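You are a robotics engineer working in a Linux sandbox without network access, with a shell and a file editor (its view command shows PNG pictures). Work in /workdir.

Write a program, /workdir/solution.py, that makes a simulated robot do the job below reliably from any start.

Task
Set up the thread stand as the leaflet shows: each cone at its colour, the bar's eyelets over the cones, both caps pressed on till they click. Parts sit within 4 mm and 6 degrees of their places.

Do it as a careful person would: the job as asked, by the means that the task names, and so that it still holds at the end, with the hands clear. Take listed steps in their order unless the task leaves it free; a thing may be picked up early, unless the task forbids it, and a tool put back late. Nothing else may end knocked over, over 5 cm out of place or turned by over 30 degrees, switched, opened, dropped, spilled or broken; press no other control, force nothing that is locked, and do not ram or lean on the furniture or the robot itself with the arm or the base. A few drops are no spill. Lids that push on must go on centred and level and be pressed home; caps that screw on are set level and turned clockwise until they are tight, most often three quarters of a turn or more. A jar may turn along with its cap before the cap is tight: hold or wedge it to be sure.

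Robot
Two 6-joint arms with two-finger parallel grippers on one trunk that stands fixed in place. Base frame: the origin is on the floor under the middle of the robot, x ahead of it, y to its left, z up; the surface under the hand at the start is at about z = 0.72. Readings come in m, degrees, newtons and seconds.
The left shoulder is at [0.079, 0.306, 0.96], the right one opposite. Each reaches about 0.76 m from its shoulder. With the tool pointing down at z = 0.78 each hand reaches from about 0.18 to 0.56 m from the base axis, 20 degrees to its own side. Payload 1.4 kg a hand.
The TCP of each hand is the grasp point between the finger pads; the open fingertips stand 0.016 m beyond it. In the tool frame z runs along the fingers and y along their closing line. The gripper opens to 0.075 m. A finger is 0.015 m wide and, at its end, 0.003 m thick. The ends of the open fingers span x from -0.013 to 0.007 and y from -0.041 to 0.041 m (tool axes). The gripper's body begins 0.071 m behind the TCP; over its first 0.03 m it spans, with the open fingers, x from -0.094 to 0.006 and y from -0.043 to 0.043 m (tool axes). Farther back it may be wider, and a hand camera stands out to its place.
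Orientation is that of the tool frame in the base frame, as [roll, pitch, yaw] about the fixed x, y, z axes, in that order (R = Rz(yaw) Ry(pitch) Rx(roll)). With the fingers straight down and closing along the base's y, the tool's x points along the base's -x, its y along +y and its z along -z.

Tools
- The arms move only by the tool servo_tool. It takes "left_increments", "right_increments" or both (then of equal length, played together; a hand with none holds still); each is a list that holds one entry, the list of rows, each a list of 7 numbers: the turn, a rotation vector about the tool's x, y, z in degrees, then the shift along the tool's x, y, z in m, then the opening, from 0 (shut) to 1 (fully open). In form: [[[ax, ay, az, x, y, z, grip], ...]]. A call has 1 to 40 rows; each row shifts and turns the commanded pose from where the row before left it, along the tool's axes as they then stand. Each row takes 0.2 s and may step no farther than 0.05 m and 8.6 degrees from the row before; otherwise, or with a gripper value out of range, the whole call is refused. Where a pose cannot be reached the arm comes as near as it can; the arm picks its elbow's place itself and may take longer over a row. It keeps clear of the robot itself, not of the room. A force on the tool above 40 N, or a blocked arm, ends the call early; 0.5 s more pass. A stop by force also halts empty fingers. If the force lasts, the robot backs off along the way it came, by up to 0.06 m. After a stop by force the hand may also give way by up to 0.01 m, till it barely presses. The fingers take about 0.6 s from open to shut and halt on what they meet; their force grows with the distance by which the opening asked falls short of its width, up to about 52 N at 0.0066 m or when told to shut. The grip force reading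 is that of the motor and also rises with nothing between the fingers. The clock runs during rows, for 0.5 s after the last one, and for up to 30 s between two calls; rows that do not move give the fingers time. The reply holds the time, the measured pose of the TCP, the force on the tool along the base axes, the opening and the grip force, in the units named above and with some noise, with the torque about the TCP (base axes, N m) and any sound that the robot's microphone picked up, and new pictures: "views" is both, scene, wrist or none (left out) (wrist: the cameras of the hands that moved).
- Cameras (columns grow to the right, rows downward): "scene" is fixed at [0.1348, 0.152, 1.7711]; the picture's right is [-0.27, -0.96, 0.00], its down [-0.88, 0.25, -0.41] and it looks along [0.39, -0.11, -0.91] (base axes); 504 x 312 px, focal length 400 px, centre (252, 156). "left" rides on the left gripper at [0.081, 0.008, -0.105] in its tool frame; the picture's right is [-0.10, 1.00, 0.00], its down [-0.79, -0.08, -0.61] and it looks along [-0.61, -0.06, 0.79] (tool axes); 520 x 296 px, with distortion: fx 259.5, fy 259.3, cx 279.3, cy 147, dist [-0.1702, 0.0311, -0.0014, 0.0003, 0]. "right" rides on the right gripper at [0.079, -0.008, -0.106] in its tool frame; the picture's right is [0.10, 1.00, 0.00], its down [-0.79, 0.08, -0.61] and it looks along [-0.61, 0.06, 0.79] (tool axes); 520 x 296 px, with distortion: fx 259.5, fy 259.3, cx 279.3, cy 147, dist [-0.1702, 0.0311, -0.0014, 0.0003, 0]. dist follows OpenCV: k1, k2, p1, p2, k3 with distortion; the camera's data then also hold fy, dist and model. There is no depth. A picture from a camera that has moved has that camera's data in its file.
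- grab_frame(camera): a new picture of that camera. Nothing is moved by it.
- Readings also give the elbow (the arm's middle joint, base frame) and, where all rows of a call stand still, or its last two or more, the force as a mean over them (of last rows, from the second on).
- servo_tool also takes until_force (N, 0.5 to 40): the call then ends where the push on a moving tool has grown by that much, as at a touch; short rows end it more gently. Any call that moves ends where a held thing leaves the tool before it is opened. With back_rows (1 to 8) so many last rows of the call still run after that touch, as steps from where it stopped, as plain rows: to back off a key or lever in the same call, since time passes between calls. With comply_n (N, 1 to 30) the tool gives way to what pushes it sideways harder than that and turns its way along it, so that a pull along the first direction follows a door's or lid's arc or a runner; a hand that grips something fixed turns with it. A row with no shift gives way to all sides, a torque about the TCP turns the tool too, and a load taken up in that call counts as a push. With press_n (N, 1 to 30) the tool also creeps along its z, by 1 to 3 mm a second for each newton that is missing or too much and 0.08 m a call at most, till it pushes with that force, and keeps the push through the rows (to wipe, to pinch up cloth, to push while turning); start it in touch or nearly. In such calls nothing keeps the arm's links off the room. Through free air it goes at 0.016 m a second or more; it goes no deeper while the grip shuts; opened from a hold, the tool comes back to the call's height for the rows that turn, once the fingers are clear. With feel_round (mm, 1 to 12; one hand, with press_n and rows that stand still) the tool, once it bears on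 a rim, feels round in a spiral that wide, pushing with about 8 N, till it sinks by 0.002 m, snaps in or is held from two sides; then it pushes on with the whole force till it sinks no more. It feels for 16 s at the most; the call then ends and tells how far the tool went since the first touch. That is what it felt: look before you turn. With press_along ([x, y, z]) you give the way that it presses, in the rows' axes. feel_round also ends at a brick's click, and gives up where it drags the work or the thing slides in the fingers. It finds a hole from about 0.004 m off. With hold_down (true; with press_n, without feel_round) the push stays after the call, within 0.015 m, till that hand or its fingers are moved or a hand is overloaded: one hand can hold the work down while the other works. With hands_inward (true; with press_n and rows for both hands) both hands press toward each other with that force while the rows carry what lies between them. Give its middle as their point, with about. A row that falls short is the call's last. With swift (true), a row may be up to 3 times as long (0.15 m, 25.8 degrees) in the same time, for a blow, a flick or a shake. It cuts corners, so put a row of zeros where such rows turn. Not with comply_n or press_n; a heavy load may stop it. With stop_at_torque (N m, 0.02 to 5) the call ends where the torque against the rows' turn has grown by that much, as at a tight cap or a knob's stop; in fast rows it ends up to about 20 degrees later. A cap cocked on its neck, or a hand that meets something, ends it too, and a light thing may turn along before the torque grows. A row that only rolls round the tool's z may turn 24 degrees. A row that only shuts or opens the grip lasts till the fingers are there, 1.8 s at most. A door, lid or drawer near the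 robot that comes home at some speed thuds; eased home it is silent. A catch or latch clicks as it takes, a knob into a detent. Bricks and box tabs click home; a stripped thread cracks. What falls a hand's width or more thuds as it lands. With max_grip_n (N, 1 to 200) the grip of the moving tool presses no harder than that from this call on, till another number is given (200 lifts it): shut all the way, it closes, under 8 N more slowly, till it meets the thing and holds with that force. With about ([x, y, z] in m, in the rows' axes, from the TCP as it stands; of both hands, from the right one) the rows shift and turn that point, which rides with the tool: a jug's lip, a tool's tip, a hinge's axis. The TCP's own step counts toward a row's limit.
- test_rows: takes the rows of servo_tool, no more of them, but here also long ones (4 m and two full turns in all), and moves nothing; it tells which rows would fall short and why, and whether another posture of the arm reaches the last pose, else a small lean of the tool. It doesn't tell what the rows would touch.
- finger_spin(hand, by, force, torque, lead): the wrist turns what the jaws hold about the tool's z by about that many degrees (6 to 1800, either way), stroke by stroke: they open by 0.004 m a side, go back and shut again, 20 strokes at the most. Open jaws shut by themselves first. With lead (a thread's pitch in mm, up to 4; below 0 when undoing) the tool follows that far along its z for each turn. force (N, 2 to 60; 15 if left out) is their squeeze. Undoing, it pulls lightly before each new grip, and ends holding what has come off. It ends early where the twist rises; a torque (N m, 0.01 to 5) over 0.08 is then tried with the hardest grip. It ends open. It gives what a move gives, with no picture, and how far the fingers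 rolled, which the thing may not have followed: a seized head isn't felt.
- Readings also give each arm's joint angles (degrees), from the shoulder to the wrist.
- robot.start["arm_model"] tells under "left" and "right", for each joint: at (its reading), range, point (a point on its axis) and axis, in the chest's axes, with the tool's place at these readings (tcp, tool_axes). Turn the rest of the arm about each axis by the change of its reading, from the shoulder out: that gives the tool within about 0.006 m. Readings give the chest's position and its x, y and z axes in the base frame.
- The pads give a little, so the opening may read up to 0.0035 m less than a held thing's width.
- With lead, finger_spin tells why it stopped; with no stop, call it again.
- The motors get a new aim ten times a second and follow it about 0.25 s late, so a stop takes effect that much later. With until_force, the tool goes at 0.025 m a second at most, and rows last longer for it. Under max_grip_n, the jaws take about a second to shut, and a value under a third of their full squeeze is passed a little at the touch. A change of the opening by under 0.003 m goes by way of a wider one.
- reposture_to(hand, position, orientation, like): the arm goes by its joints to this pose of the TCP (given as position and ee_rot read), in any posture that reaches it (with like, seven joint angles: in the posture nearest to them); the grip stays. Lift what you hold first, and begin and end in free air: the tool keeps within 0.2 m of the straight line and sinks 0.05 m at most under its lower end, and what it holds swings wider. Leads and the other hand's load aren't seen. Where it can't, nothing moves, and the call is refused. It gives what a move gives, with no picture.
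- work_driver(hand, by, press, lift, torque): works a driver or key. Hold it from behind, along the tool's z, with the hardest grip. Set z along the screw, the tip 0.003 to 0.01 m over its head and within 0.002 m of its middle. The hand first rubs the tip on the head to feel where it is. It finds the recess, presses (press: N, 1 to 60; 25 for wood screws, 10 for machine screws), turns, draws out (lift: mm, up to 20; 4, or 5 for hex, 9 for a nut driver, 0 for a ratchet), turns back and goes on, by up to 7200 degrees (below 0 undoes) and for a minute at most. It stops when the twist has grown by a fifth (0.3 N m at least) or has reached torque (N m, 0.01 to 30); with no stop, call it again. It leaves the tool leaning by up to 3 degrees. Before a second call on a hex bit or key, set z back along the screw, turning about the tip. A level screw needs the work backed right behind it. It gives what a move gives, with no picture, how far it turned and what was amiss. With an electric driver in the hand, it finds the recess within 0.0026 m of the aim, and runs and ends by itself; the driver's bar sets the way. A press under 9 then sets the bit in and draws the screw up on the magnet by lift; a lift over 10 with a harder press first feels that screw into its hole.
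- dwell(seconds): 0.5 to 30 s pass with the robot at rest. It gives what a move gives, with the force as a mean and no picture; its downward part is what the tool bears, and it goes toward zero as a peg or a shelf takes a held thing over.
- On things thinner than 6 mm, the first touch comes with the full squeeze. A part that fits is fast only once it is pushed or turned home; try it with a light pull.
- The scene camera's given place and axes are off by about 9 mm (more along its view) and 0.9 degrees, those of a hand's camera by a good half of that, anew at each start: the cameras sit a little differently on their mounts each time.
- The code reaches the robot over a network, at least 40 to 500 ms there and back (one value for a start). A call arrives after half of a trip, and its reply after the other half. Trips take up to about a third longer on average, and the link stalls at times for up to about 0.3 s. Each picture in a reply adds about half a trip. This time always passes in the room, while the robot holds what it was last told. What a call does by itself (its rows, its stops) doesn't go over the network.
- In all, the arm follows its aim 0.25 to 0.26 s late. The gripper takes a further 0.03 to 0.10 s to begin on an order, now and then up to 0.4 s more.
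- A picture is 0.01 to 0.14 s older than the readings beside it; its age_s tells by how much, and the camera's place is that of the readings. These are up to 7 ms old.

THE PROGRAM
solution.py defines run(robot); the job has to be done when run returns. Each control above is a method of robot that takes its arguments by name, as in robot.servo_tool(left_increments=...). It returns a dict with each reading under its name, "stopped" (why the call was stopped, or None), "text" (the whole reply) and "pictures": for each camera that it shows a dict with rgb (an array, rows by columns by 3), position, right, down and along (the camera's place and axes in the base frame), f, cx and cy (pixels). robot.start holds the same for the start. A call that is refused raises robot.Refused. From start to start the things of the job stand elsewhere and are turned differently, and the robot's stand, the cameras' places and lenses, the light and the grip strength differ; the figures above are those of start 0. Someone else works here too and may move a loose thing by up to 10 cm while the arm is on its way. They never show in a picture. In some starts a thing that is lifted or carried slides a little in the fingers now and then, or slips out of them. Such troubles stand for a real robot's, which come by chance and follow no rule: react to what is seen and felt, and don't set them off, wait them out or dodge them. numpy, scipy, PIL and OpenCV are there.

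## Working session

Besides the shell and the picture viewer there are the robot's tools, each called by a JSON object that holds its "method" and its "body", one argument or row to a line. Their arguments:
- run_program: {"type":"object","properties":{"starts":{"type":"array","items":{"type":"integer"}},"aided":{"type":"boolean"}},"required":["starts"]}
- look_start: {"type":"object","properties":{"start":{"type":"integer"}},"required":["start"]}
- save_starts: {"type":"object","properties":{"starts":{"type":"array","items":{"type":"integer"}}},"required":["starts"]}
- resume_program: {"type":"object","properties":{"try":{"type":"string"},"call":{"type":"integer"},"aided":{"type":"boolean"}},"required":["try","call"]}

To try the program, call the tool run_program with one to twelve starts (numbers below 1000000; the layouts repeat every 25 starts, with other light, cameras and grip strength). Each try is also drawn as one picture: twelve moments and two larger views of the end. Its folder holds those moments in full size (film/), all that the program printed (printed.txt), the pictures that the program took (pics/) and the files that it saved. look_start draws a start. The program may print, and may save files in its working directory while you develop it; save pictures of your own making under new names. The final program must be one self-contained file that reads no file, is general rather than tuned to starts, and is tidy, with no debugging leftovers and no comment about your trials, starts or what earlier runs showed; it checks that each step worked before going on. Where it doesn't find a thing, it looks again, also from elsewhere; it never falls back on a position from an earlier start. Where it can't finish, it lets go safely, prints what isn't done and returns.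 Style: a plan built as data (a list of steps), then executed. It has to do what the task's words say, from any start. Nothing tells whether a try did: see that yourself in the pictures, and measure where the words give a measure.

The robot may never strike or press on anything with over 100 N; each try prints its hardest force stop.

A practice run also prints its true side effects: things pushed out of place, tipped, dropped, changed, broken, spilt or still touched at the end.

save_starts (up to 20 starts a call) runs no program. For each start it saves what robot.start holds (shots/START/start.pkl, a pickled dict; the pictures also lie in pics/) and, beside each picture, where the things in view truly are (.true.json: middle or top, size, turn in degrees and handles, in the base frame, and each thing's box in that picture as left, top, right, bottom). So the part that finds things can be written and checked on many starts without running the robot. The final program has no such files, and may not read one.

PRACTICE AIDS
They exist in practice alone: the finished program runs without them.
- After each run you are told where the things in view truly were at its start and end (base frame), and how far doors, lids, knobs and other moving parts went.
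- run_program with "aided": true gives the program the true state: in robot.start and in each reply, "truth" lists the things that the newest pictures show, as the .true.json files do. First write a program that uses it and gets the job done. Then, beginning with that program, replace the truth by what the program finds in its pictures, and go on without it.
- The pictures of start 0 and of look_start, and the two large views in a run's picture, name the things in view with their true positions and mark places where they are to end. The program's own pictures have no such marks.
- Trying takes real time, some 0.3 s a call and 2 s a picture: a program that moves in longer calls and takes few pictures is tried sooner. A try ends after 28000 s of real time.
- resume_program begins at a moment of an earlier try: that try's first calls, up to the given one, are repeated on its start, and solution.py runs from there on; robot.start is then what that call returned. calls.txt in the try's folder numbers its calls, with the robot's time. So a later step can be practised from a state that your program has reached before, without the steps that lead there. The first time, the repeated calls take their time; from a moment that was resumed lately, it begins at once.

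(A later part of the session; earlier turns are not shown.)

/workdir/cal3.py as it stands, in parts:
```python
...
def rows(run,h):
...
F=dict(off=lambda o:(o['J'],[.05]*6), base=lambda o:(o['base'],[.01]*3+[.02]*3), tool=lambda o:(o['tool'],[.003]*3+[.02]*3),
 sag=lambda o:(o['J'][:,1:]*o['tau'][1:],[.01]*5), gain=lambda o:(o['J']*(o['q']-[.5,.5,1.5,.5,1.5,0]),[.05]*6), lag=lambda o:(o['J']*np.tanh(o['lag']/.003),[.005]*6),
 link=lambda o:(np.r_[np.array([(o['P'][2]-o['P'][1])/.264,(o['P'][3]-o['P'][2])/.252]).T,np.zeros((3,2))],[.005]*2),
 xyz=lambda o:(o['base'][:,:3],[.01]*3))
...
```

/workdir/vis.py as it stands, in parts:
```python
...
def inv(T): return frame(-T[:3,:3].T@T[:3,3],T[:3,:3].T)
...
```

View /workdir/v/a.png

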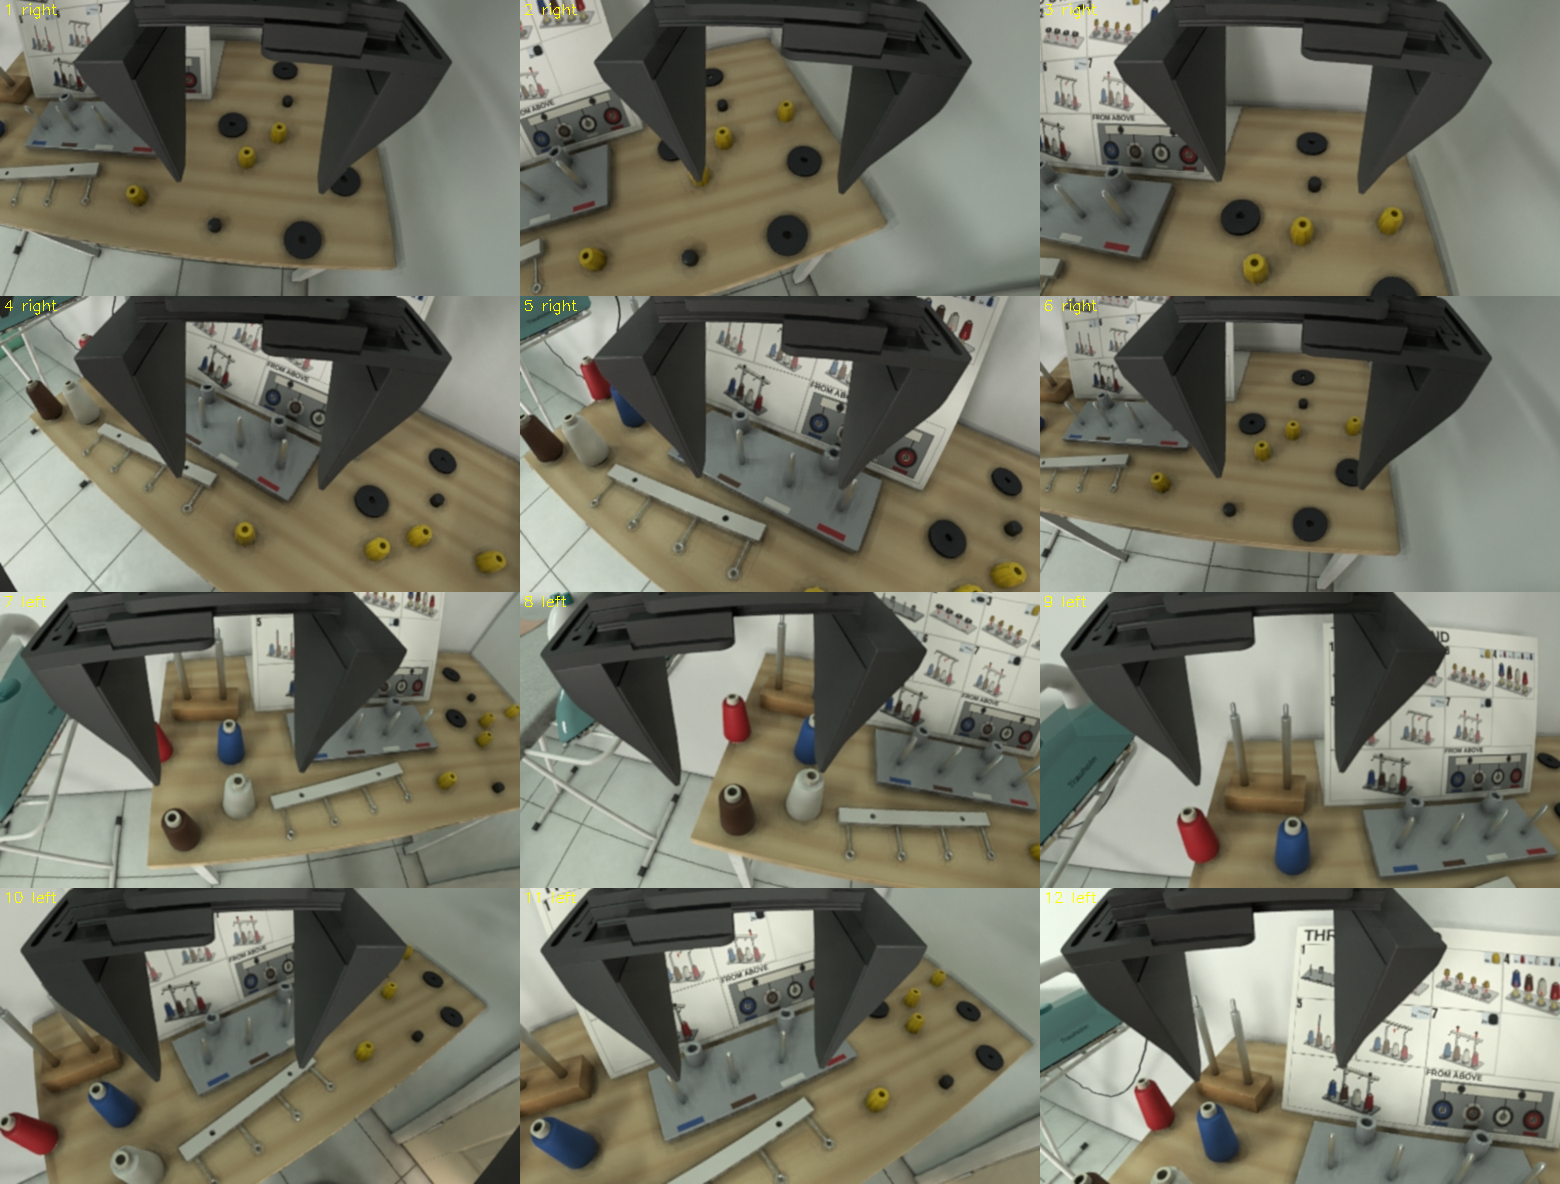

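{"method": "run_program", "body": {
  "starts": [4,7,9,13,19,8],
  "aided": true
}}

```text
start 4: the program ran to its end; ended at 24 s after 12 calls; force stops 0; side effects: none; picture: runs/009_start4/film.png
truly, at the start (base frame, m): cone pad middle [0.379, -0.178, 0.724], turned 11.0 degrees; cone holder middle [0.584, -0.249, 0.735], turned 173.0 degrees; thread cone middle [0.496, 0.245, 0.767], turned 80.0 degrees; cone pad middle [0.366, -0.276, 0.724], turned 57.0 degrees; cone holder middle [0.52, -0.345, 0.735], turned -89.0 degrees; thread cone middle [0.466, 0.324, 0.767], turned 12.0 degrees; cone pad middle [0.466, -0.414, 0.724], turned 161.0 degrees; cone holder middle [0.363, -0.348, 0.735], turned 79.0 degrees; thread cone middle [0.377, 0.246, 0.767], turned -77.0 degrees; cone pad middle [0.684, -0.257, 0.724], turned 156.0 degrees; cone holder middle [0.511, -0.238, 0.735], turned -73.0 degrees; thread cone middle [0.51, 0.394, 0.767], turned 90.0 degrees; mast middle [0.61, 0.363, 0.817], turned -3.0 degrees; mast middle [0.606, 0.291, 0.817], turned -3.0 degrees; guide bar middle [0.399, -0.005, 0.726], turned -84.0 degrees; mast cap middle [0.538, -0.394, 0.728], turned -146.0 degrees
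truly, at the end (base frame, m): cone pad middle [0.379, -0.178, 0.724], turned 11.0 degrees; cone holder middle [0.584, -0.249, 0.735], turned 173.0 degrees; thread cone middle [0.496, 0.245, 0.767], turned 80.0 degrees; cone pad middle [0.366, -0.276, 0.724], turned 57.0 degrees; cone holder middle [0.52, -0.345, 0.735], turned -89.0 degrees; thread cone middle [0.466, 0.324, 0.767], turned 12.0 degrees; cone pad middle [0.466, -0.414, 0.724], turned 161.0 degrees; cone holder middle [0.363, -0.348, 0.735], turned 79.0 degrees; thread cone middle [0.377, 0.246, 0.767], turned -77.0 degrees; cone pad middle [0.684, -0.257, 0.724], turned 156.0 degrees; cone holder middle [0.511, -0.238, 0.735], turned -73.0 degrees; thread cone middle [0.51, 0.394, 0.767], turned 90.0 degrees; mast middle [0.61, 0.363, 0.817], turned -3.0 degrees; mast middle [0.606, 0.291, 0.817], turned -3.0 degrees; guide bar middle [0.399, -0.005, 0.726], turned -84.0 degrees; mast cap middle [0.538, -0.394, 0.728], turned -146.0 degrees
truly, parts that move: iron heat dial turns from 0 (shut) to 270 (open) degrees: 0 at the start, 0 to 0 on the way, 0 at the end

start 7: the program ran to its end; ended at 23 s after 12 calls; force stops 0; side effects: none; picture: runs/009_start7/film.png
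truly, at the start (base frame, m): cone pad middle [0.547, -0.334, 0.724], turned -106.0 degrees; cone holder middle [0.486, -0.344, 0.735], turned 1.0 degrees; thread cone middle [0.542, 0.261, 0.767], turned -87.0 degrees; cone pad middle [0.421, -0.175, 0.724], turned -2.0 degrees; cone holder middle [0.746, -0.235, 0.735], turned 117.0 degrees; thread cone middle [0.34, 0.344, 0.767], turned -34.0 degrees; cone pad middle [0.53, -0.178, 0.724], turned -13.0 degrees; cone holder middle [0.677, -0.292, 0.735], turned 18.0 degrees; thread cone middle [0.419, 0.258, 0.767], turned -129.0 degrees; cone pad middle [0.668, -0.364, 0.724], turned -72.0 degrees; cone holder middle [0.406, -0.292, 0.735], turned 18.0 degrees; thread cone middle [0.556, 0.361, 0.767], turned 154.0 degrees; mast middle [0.659, 0.353, 0.817], turned -6.0 degrees; mast middle [0.652, 0.281, 0.817], turned -6.0 degrees; guide bar middle [0.389, 0.038, 0.726], turned -84.0 degrees; mast cap middle [0.481, -0.245, 0.728], turned -48.0 degrees
truly, at the end (base frame, m): cone pad middle [0.547, -0.334, 0.724], turned -106.0 degrees; cone holder middle [0.486, -0.344, 0.735], turned 1.0 degrees; thread cone middle [0.542, 0.261, 0.767], turned -87.0 degrees; cone pad middle [0.421, -0.175, 0.724], turned -2.0 degrees; cone holder middle [0.746, -0.235, 0.735], turned 117.0 degrees; thread cone middle [0.34, 0.344, 0.767], turned -34.0 degrees; cone pad middle [0.53, -0.178, 0.724], turned -13.0 degrees; cone holder middle [0.677, -0.292, 0.735], turned 18.0 degrees; thread cone middle [0.419, 0.258, 0.767], turned -129.0 degrees; cone pad middle [0.668, -0.364, 0.724], turned -72.0 degrees; cone holder middle [0.406, -0.292, 0.735], turned 18.0 degrees; thread cone middle [0.556, 0.361, 0.767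], turned 154.0 degrees; mast middle [0.659, 0.353, 0.817], turned -6.0 degrees; mast middle [0.652, 0.281, 0.817], turned -6.0 degrees; guide bar middle [0.389, 0.038, 0.726], turned -84.0 degrees; mast cap middle [0.481, -0.245, 0.728], turned -48.0 degrees

start 9: the program ran to its end; ended at 28 s after 12 calls; force stops 0; side effects: none; picture: runs/009_start9/film.png
truly, at the start (base frame, m): cone pad middle [0.535, -0.139, 0.724], turned -65.0 degrees; cone holder middle [0.486, -0.331, 0.735], turned -167.0 degrees; thread cone middle [0.436, 0.327, 0.767], turned 113.0 degrees; cone pad middle [0.543, -0.399, 0.724], turned -49.0 degrees; cone holder middle [0.79, -0.354, 0.735], turned -28.0 degrees; thread cone middle [0.458, 0.432, 0.767], turned 102.0 degrees; cone pad middle [0.708, -0.249, 0.724], turned 44.0 degrees; cone holder middle [0.456, -0.141, 0.735], turned -168.0 degrees; thread cone middle [0.457, 0.245, 0.767], turned 115.0 degrees; cone pad middle [0.455, -0.253, 0.724], turned 3.0 degrees; cone holder middle [0.465, -0.394, 0.735], turned 22.0 degrees; thread cone middle [0.635, 0.387, 0.767], turned -130.0 degrees; mast middle [0.759, 0.42, 0.817], turned -25.0 degrees; mast middle [0.729, 0.355, 0.817], turned -25.0 degrees; guide bar middle [0.444, 0.07, 0.726], turned -90.0 degrees; mast cap middle [0.394, -0.354, 0.728], turned 66.0 degrees
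truly, at the end (base frame, m): cone pad middle [0.535, -0.139, 0.724], turned -65.0 degrees; cone holder middle [0.486, -0.331, 0.735], turned -167.0 degrees; thread cone middle [0.436, 0.327, 0.767], turned 113.0 degrees; cone pad middle [0.543, -0.399, 0.724], turned -49.0 degrees; cone holder middle [0.79, -0.354, 0.735], turned -28.0 degrees; thread cone middle [0.458, 0.432, 0.767], turned 102.0 degrees; cone pad middle [0.708, -0.249, 0.724], turned 44.0 degrees; cone holder middle [0.456, -0.141, 0.735], turned -168.0 degrees; thread cone middle [0.457, 0.245, 0.767], turned 115.0 degrees; cone pad middle [0.455, -0.253, 0.724], turned 3.0 degrees; cone holder middle [0.465, -0.394, 0.735], turned 22.0 degrees; thread cone middle [0.635, 0.387, 0.767], turned -130.0 degrees; mast middle [0.759, 0.42, 0.817], turned -25.0 degrees; mast middle [0.729, 0.355, 0.817], turned -25.0 degrees; guide bar middle [0.444, 0.07, 0.726], turned -90.0 degrees; mast cap middle [0.394, -0.354, 0.728], turned 66.0 degrees

start 13: the program ran to its end; ended at 30 s after 12 calls; force stops 0; side effects: none; picture: runs/009_start13/film.png
truly, at the start (base frame, m): cone pad middle [0.542, -0.227, 0.724], turned -6.0 degrees; cone holder middle [0.445, -0.313, 0.735], turned -15.0 degrees; thread cone middle [0.549, 0.332, 0.767], turned 54.0 degrees; cone pad middle [0.467, -0.386, 0.724], turned -122.0 degrees; cone holder middle [0.459, -0.159, 0.735], turned -57.0 degrees; thread cone middle [0.426, 0.374, 0.767], turned 22.0 degrees; cone pad middle [0.682, -0.266, 0.724], turned -34.0 degrees; cone holder middle [0.611, -0.206, 0.735], turned 112.0 degrees; thread cone middle [0.462, 0.21, 0.767], turned 16.0 degrees; cone pad middle [0.546, -0.139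, 0.724], turned -24.0 degrees; cone holder middle [0.748, -0.197, 0.735], turned 100.0 degrees; thread cone middle [0.54, 0.418, 0.767], turned -35.0 degrees; mast middle [0.663, 0.43, 0.817], turned -8.0 degrees; mast middle [0.653, 0.358, 0.817], turned -8.0 degrees; guide bar middle [0.437, 0.029, 0.726], turned 95.0 degrees; mast cap middle [0.38, -0.37, 0.728], turned 83.0 degrees
truly, at the end (base frame, m): cone pad middle [0.542, -0.227, 0.724], turned -6.0 degrees; cone holder middle [0.445, -0.313, 0.735], turned -15.0 degrees; thread cone middle [0.549, 0.332, 0.767], turned 54.0 degrees; cone pad middle [0.467, -0.386, 0.724], turned -122.0 degrees; cone holder middle [0.459, -0.159, 0.735], turned -57.0 degrees; thread cone middle [0.426, 0.374, 0.767], turned 22.0 degrees; cone pad middle [0.682, -0.266, 0.724], turned -34.0 degrees; cone holder middle [0.611, -0.206, 0.735], turned 112.0 degrees; thread cone middle [0.462, 0.21, 0.767], turned 16.0 degrees; cone pad middle [0.546, -0.139, 0.724], turned -24.0 degrees; cone holder middle [0.748, -0.197, 0.735], turned 100.0 degrees; thread cone middle [0.54, 0.418, 0.767], turned -35.0 degrees; mast middle [0.663, 0.43, 0.817], turned -8.0 degrees; mast middle [0.653, 0.358, 0.817], turned -8.0 degrees; guide bar middle [0.437, 0.029, 0.726], turned 95.0 degrees; mast cap middle [0.38, -0.37, 0.728], turned 83.0 degrees

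start 19: the program ran to its end; ended at 25 s after 12 calls; force stops 0; side effects: none; picture: runs/009_start19/film.png
truly, at the start (base frame, m): cone pad middle [0.434, -0.179, 0.724], turned 31.0 degrees; cone holder middle [0.552, -0.493, 0.735], turned -120.0 degrees; thread cone middle [0.56, 0.184, 0.767], turned -150.0 degrees; cone pad middle [0.556, -0.361, 0.724], turned 159.0 degrees; cone holder middle [0.547, -0.252, 0.735], turned 133.0 degrees; thread cone middle [0.455, 0.27, 0.767], turned -177.0 degrees; cone pad middle [0.75, -0.3, 0.724], turned 11.0 degrees; cone holder middle [0.444, -0.334, 0.735], turned -172.0 degrees; thread cone middle [0.469, 0.193, 0.767], turned -71.0 degrees; cone pad middle [0.661, -0.419, 0.724], turned -18.0 degrees; cone holder middle [0.397, -0.465, 0.735], turned -125.0 degrees; thread cone middle [0.59, 0.268, 0.767], turned -131.0 degrees; mast middle [0.716, 0.31, 0.817], turned 22.0 degrees; mast middle [0.743, 0.243, 0.817], turned 22.0 degrees; guide bar middle [0.43, 0.011, 0.726], turned 79.0 degrees; mast cap middle [0.433, -0.256, 0.728], turned -44.0 degrees
truly, at the end (base frame, m): cone pad middle [0.434, -0.179, 0.724], turned 31.0 degrees; cone holder middle [0.552, -0.493, 0.735], turned -120.0 degrees; thread cone middle [0.56, 0.184, 0.767], turned -150.0 degrees; cone pad middle [0.556, -0.361, 0.724], turned 159.0 degrees; cone holder middle [0.547, -0.252, 0.735], turned 133.0 degrees; thread cone middle [0.455, 0.27, 0.767], turned -177.0 degrees; cone pad middle [0.75, -0.3, 0.724], turned 11.0 degrees; cone holder middle [0.444, -0.334, 0.735], turned -172.0 degrees; thread cone middle [0.469, 0.193, 0.767], turned -71.0 degrees; cone pad middle [0.661, -0.419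, 0.724], turned -18.0 degrees; cone holder middle [0.397, -0.465, 0.735], turned -125.0 degrees; thread cone middle [0.59, 0.268, 0.767], turned -131.0 degrees; mast middle [0.716, 0.31, 0.817], turned 22.0 degrees; mast middle [0.743, 0.243, 0.817], turned 22.0 degrees; guide bar middle [0.43, 0.011, 0.726], turned 79.0 degrees; mast cap middle [0.433, -0.256, 0.728], turned -44.0 degrees

start 8: the program ran to its end; ended at 28 s after 12 calls; force stops 0; side effects: none; picture: runs/009_start8/film.png
truly, at the start (base frame, m): cone pad middle [0.672, -0.464, 0.724], turned -23.0 degrees; cone holder middle [0.637, -0.305, 0.735], turned -46.0 degrees; thread cone middle [0.501, 0.271, 0.767], turned -15.0 degrees; cone pad middle [0.384, -0.47, 0.724], turned 161.0 degrees; cone holder middle [0.307, -0.35, 0.735], turned 117.0 degrees; thread cone middle [0.393, 0.228, 0.767], turned 4.0 degrees; cone pad middle [0.453, -0.276, 0.724], turned 166.0 degrees; cone holder middle [0.377, -0.383, 0.735], turned -132.0 degrees; thread cone middle [0.313, 0.208, 0.767], turned -80.0 degrees; cone pad middle [0.691, -0.382, 0.724], turned 67.0 degrees; cone holder middle [0.549, -0.319, 0.735], turned -58.0 degrees; thread cone middle [0.369, 0.301, 0.767], turned 2.0 degrees; mast middle [0.635, 0.304, 0.817], turned -16.0 degrees; mast middle [0.615, 0.235, 0.817], turned -16.0 degrees; guide bar middle [0.34, -0.12, 0.726], turned -88.0 degrees; mast cap middle [0.375, -0.335, 0.728], turned 62.0 degrees
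truly, at the end (base frame, m): cone pad middle [0.672, -0.464, 0.724], turned -23.0 degrees; cone holder middle [0.637, -0.305, 0.735], turned -46.0 degrees; thread cone middle [0.501, 0.271, 0.767], turned -15.0 degrees; cone pad middle [0.384, -0.47, 0.724], turned 161.0 degrees; cone holder middle [0.307, -0.35, 0.735], turned 117.0 degrees; thread cone middle [0.393, 0.228, 0.767], turned 4.0 degrees; cone pad middle [0.453, -0.276, 0.724], turned 166.0 degrees; cone holder middle [0.377, -0.383, 0.735], turned -132.0 degrees; thread cone middle [0.313, 0.208, 0.767], turned -80.0 degrees; cone pad middle [0.691, -0.382, 0.724], turned 67.0 degrees; cone holder middle [0.549, -0.319, 0.735], turned -58.0 degrees; thread cone middle [0.369, 0.301, 0.767], turned 2.0 degrees; mast middle [0.635, 0.304, 0.817], turned -16.0 degrees; mast middle [0.615, 0.235, 0.817], turned -16.0 degrees; guide bar middle [0.34, -0.12, 0.726], turned -88.0 degrees; mast cap middle [0.375, -0.335, 0.728], turned 62.0 degrees
```

```bash
cd /workdir && mkdir -p src && cat > src/a_geom.py <<'EOF'
"""Sets up the thread stand with two arms, by eye and by touch.

One Kalman filter holds the places of all things and the errors of both arms; it is fed by
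fitting the outlines of the things to the hand cameras' pictures. The plan is a list of steps,
each of which brings one part to its seat and looks whether it sits there.
"""
import itertools
from collections import namedtuple

import cv2
import numpy as np
from scipy.spatial.transform import Rotation

MM = 1e-3
DEG = np.pi / 180
TABLE = 0.72
X, Y, Z = 0, 1, 2
UP = np.array([0.0, 0.0, 1.0])
norm = np.linalg.norm


# ---------------------------------------------------------------- poses (4 x 4, also in stacks)

def shift(p):
    p = np.asarray(p, float)
    pose = np.tile(np.eye(4), p.shape[:-1] + (1, 1))
    pose[..., :3, 3] = p
    return pose


def turn(axis, angle):
    angle = np.asarray(angle, float)
    pose = np.tile(np.eye(4), angle.shape + (1, 1))
    i, j = (axis + 1) % 3, (axis + 2) % 3
    pose[..., i, i] = pose[..., j, j] = np.cos(angle)
    pose[..., j, i] = np.sin(angle)
    pose[..., i, j] = -np.sin(angle)
    return pose


def from_twist(step):
    """The pose for a shift and a rotation vector."""
    step = np.asarray(step, float)
    pose = shift(step[..., :3])
    pose[..., :3, :3] = Rotation.from_rotvec(step[..., 3:]).as_matrix()
    return pose


def to_twist(pose):
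    return np.r_[pose[:3, 3], Rotation.from_matrix(pose[:3, :3]).as_rotvec()]


def inverse(pose):
    out = pose.copy()
    out[..., :3, :3] = np.swapaxes(pose[..., :3, :3], -1, -2)
    out[..., :3, 3:] = -out[..., :3, :3] @ pose[..., :3, 3:]
    return out


def apply(pose, points):
    points = np.asarray(points, float)
    if points.ndim == 1:
        return pose[..., :3, :3] @ points + pose[..., :3, 3]
    return points @ np.swapaxes(pose[..., :3, :3], -1, -2) + pose[..., None, :3, 3]


def adjoint(pose):
    """Carries a small twist from the pose's own axes to those of its parent."""
    out = np.zeros((6, 6))
    out[:3, :3] = out[3:, 3:] = pose[:3, :3]
    out[:3, 3:] = np.cross(pose[:3, 3], pose[:3, :3].T).T
    return out


def spread(mm, degrees):
    """The covariance of a pose with these standard deviations along and about its axes."""
    return np.diag(np.r_[np.ones(3) * mm * MM, np.ones(3) * degrees * DEG] ** 2)


def place_of(pose):
    return pose[..., :3, 3]


def heading(pose):
    return np.arctan2(pose[..., 1, 0], pose[..., 0, 0])


def bearing(vector):
    return np.arctan2(vector[..., 1], vector[..., 0])


def wrapped(angle):
    return (angle + np.pi) % (2 * np.pi) - np.pi


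def lean(pose):
    return np.arccos(np.clip(pose[..., 2, 2], -1, 1))


def pointing(azimuth, tilt):
    """Fingers down, then leant by tilt toward the azimuth."""
    return turn(Z, azimuth) @ turn(Y, np.pi - np.asarray(tilt))


# ---------------------------------------------------------------- the arm's kinematics

AXES = (Z, Y, Y, Y, X, Z)
LINKS = shift([(0, 0, 0), (0.02, 0, 0), (0, 0, 0.264), (0, 0, 0.2522), (0, 0, 0.074), (0, 0, 0)])
FLANGE = shift((0.044, 0, 0.1666))
LIMITS = np.array([(-130, -80, 14, -68, -80, -112), (130, 110, 152, 96, 80, 112)]) * DEG


def forward(q):
    """The frames of the six joints and of the tool, from the arm's root."""
    frames, pose = [], np.eye(4)
    for i, axis in enumerate(AXES):
        pose = pose @ LINKS[i] @ turn(axis, q[..., i])
        frames.append(pose)
    return np.stack(frames + [pose @ FLANGE], -3)


def backward(tool):
    """Joint angles for a tool pose given from the arm's root; a stretched elbow if too far."""
    wrist = place_of(tool @ inverse(FLANGE))
    yaw = bearing(wrist)
    rest = turn(Z, -yaw) @ tool
    pitch = np.arctan2(rest[..., 0, 2], rest[..., 2, 2])
    upper, fore, hand = LINKS[2:5, 2, 3]
    out = np.hypot(wrist[..., 0], wrist[..., 1]) - LINKS[1, 0, 3] - hand * np.sin(pitch)
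    up = wrist[..., 2] - hand * np.cos(pitch)
    elbow = np.arccos(np.clip((out ** 2 + up ** 2 - upper ** 2 - fore ** 2) / (2 * upper * fore), -1, 1))
    shoulder = np.arctan2(out, up) - np.arctan2(fore * np.sin(elbow), upper + fore * np.cos(elbow))
    return np.stack([yaw, shoulder, elbow, wrapped(pitch - shoulder - elbow),
                     -np.arcsin(np.clip(rest[..., 1, 2], -1, 1)),
                     np.arctan2(rest[..., 1, 0], rest[..., 1, 1])], -1)


def jacobian(frames):
    """The tool's twist, in its own axes, for each joint's turn."""
    local = inverse(frames[6]) @ frames[:6]
    axes = local[np.arange(6), :3, AXES]
    return np.r_[np.cross(place_of(local), axes).T, axes.T]


def weight_torques(frames):
    """About what each joint bears of the arm's own weight, in N m."""
    p = place_of(frames)
    middles = np.stack([(p[..., 1, :] + p[..., 2, :]) / 2, (p[..., 2, :] + p[..., 3, :]) / 2,
                        p[..., 4, :], apply(frames[..., 6, :, :], (-0.03, 0, -0.1))], -2)
    weights = 9.81 * np.array([1.3, 1.0, 0.6, 0.7]) * (np.array([1, 2, 3, 5]) >= np.arange(6)[:, None])
    levers = weights @ middles - weights.sum(1)[:, None] * p[..., :6, :]
    axes = np.stack([frames[..., i, :3, axis] for i, axis in enumerate(AXES)], -2)
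    return (np.cross(UP, levers) * axes).sum(-1)

EOF
cat > t4.py <<'EOF'
exec(open('src/a_geom.py').read())
import pickle
from scipy.optimize import least_squares
np.set_printoptions(suppress=True,linewidth=170,precision=3)
L=pickle.load(open('runs/005_start14/log.pkl','rb'))
for h,sy in (('left',1),('right',-1)):
    T=[];Q=[]
    for n,k,r in L:
        if h+'_increments' in k:
            t=shift(np.array(r[h+'_position'])-(.06,.3*sy,.96)); t[:3,:3]=Rotation.from_euler('xyz',r[h+'_ee_rot'],degrees=True).as_matrix(); T.append(t); Q.append(np.array(r[h+'_joint angles'])[[0,1,3,4,5,6]])
    T=np.array(T);Q=np.array(Q); q=backward(T)/DEG
    sg=np.array([np.sign(np.corrcoef(q[:,i],Q[:,i])[0,1]) for i in range(6)]); print(h,sg,(q-sg*Q).mean(0),(q-sg*Q).std(0))
    off=np.array([0,0,-13.77,13.77,-90*sg[4],0]); F=forward((sg*Q+off)*DEG)[:,6]
    e=np.array([to_twist(inverse(a)@b) for a,b in zip(F,T)])*[1e3,1e3,1e3,57.3,57.3,57.3]; print(e.mean(0),e.std(0))
print(weight_torques(forward(q[0]*DEG)), q[0])
EOF
python t4.py; python - <<'EOF'
from cal3 import *
for h in ('right','left'):
    R=rows('005_start14',h); ks='off sag gain lag base tool link'.split()
    Js=[np.concatenate([F[k](o)[0] for k in ks],1) for o in R]; pr=np.concatenate([F[k](R[0])[1] for k in ks])
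    Ws=[np.linalg.inv(o['C']+np.diag([.0003]*3+[.001]*3)**2) for o in R]
    Cv=np.linalg.inv(sum(J.T@W@J for J,W in zip(Js,Ws))+np.diag(pr**-2)); x=Cv@sum(J.T@W@o['e'] for J,W,o in zip(Js,Ws,R)); i=0
    for k in ks:
        n=len(F[k](R[0])[1]); print(h,k,x[i:i+n]*1e3,np.sqrt(np.diag(Cv))[i:i+n]*1e3); i+=n
EOF
```

```text
left [-1.  1.  1.  1. -1. -1.] [  0.     -0.037 -13.778  13.809  89.999  -0.002] [0.036 0.048 0.076 0.065 0.048 0.042]
[-0.028  0.007 -0.265 -0.002 -0.006 -0.002] [0.29  0.262 0.2   0.044 0.057 0.044]
right [1. 1. 1. 1. 1. 1.] [  0.001  -0.031 -13.774  13.807 -89.997  -0.004] [0.034 0.057 0.097 0.075 0.054 0.04 ]
[-0.    -0.003 -0.251  0.002  0.002 -0.005] [0.3   0.283 0.227 0.05  0.057 0.042]
[ 0.     6.668  4.578  0.133  0.013 -0.001] [27.962 15.87  77.657 77.542  3.864 27.301]
right off [ -6.24  10.17  37.83  29.81 -18.88 -36.19] [18.58  9.38  9.5   5.53  1.21 17.62]
right sag [ 1.07 -5.73 13.82  5.84  4.37] [0.94 1.81 4.12 7.08 7.98]
right gain [  0.56 -11.4   -8.02   0.79  -9.49   1.14] [1.81 6.43 3.67 4.17 3.55 1.56]
right lag [-3.01 -0.99 -0.69 -0.03 -1.74 -1.1 ] [0.15 0.17 0.24 0.24 0.19 0.24]
right base [ 11.79   1.41  -5.48  -2.66 -25.2   -1.  ] [ 0.95  0.78  1.71  1.49  1.89 18.57]
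right tool [ 0.1   0.42 -1.76 -1.43 -1.85 -7.03] [ 0.55  0.84  0.7   1.23  2.04 17.61]
right link [ 1.7  -0.84] [0.84 0.78]
left off [  0.44 -21.25   1.47 -15.18  -5.1  -47.77] [18.59  9.27  9.01  5.46  1.13 17.71]
left sag [ 2.07  0.71  4.84 -4.1   3.49] [0.94 1.68 3.83 7.74 7.95]
left gain [ 0.35 -2.27  4.67  1.04 -6.57 -0.34] [2.16 5.89 3.84 4.05 4.23 1.55]
left lag [-2.96 -0.58 -0.04  0.21 -2.01 -1.18] [0.16 0.13 0.17 0.22 0.2  0.28]
left base [ -2.05  -1.19  -4.92   0.67 -11.38  -0.07] [ 1.12  0.68  1.76  1.41  2.45 18.57]
left tool [-1.37  0.18 -1.03 -2.02 -1.47  1.98] [ 0.55  0.84  0.84  1.21  2.41 17.7 ]
left link [-1.69 -1.03] [0.96 0.91]
```

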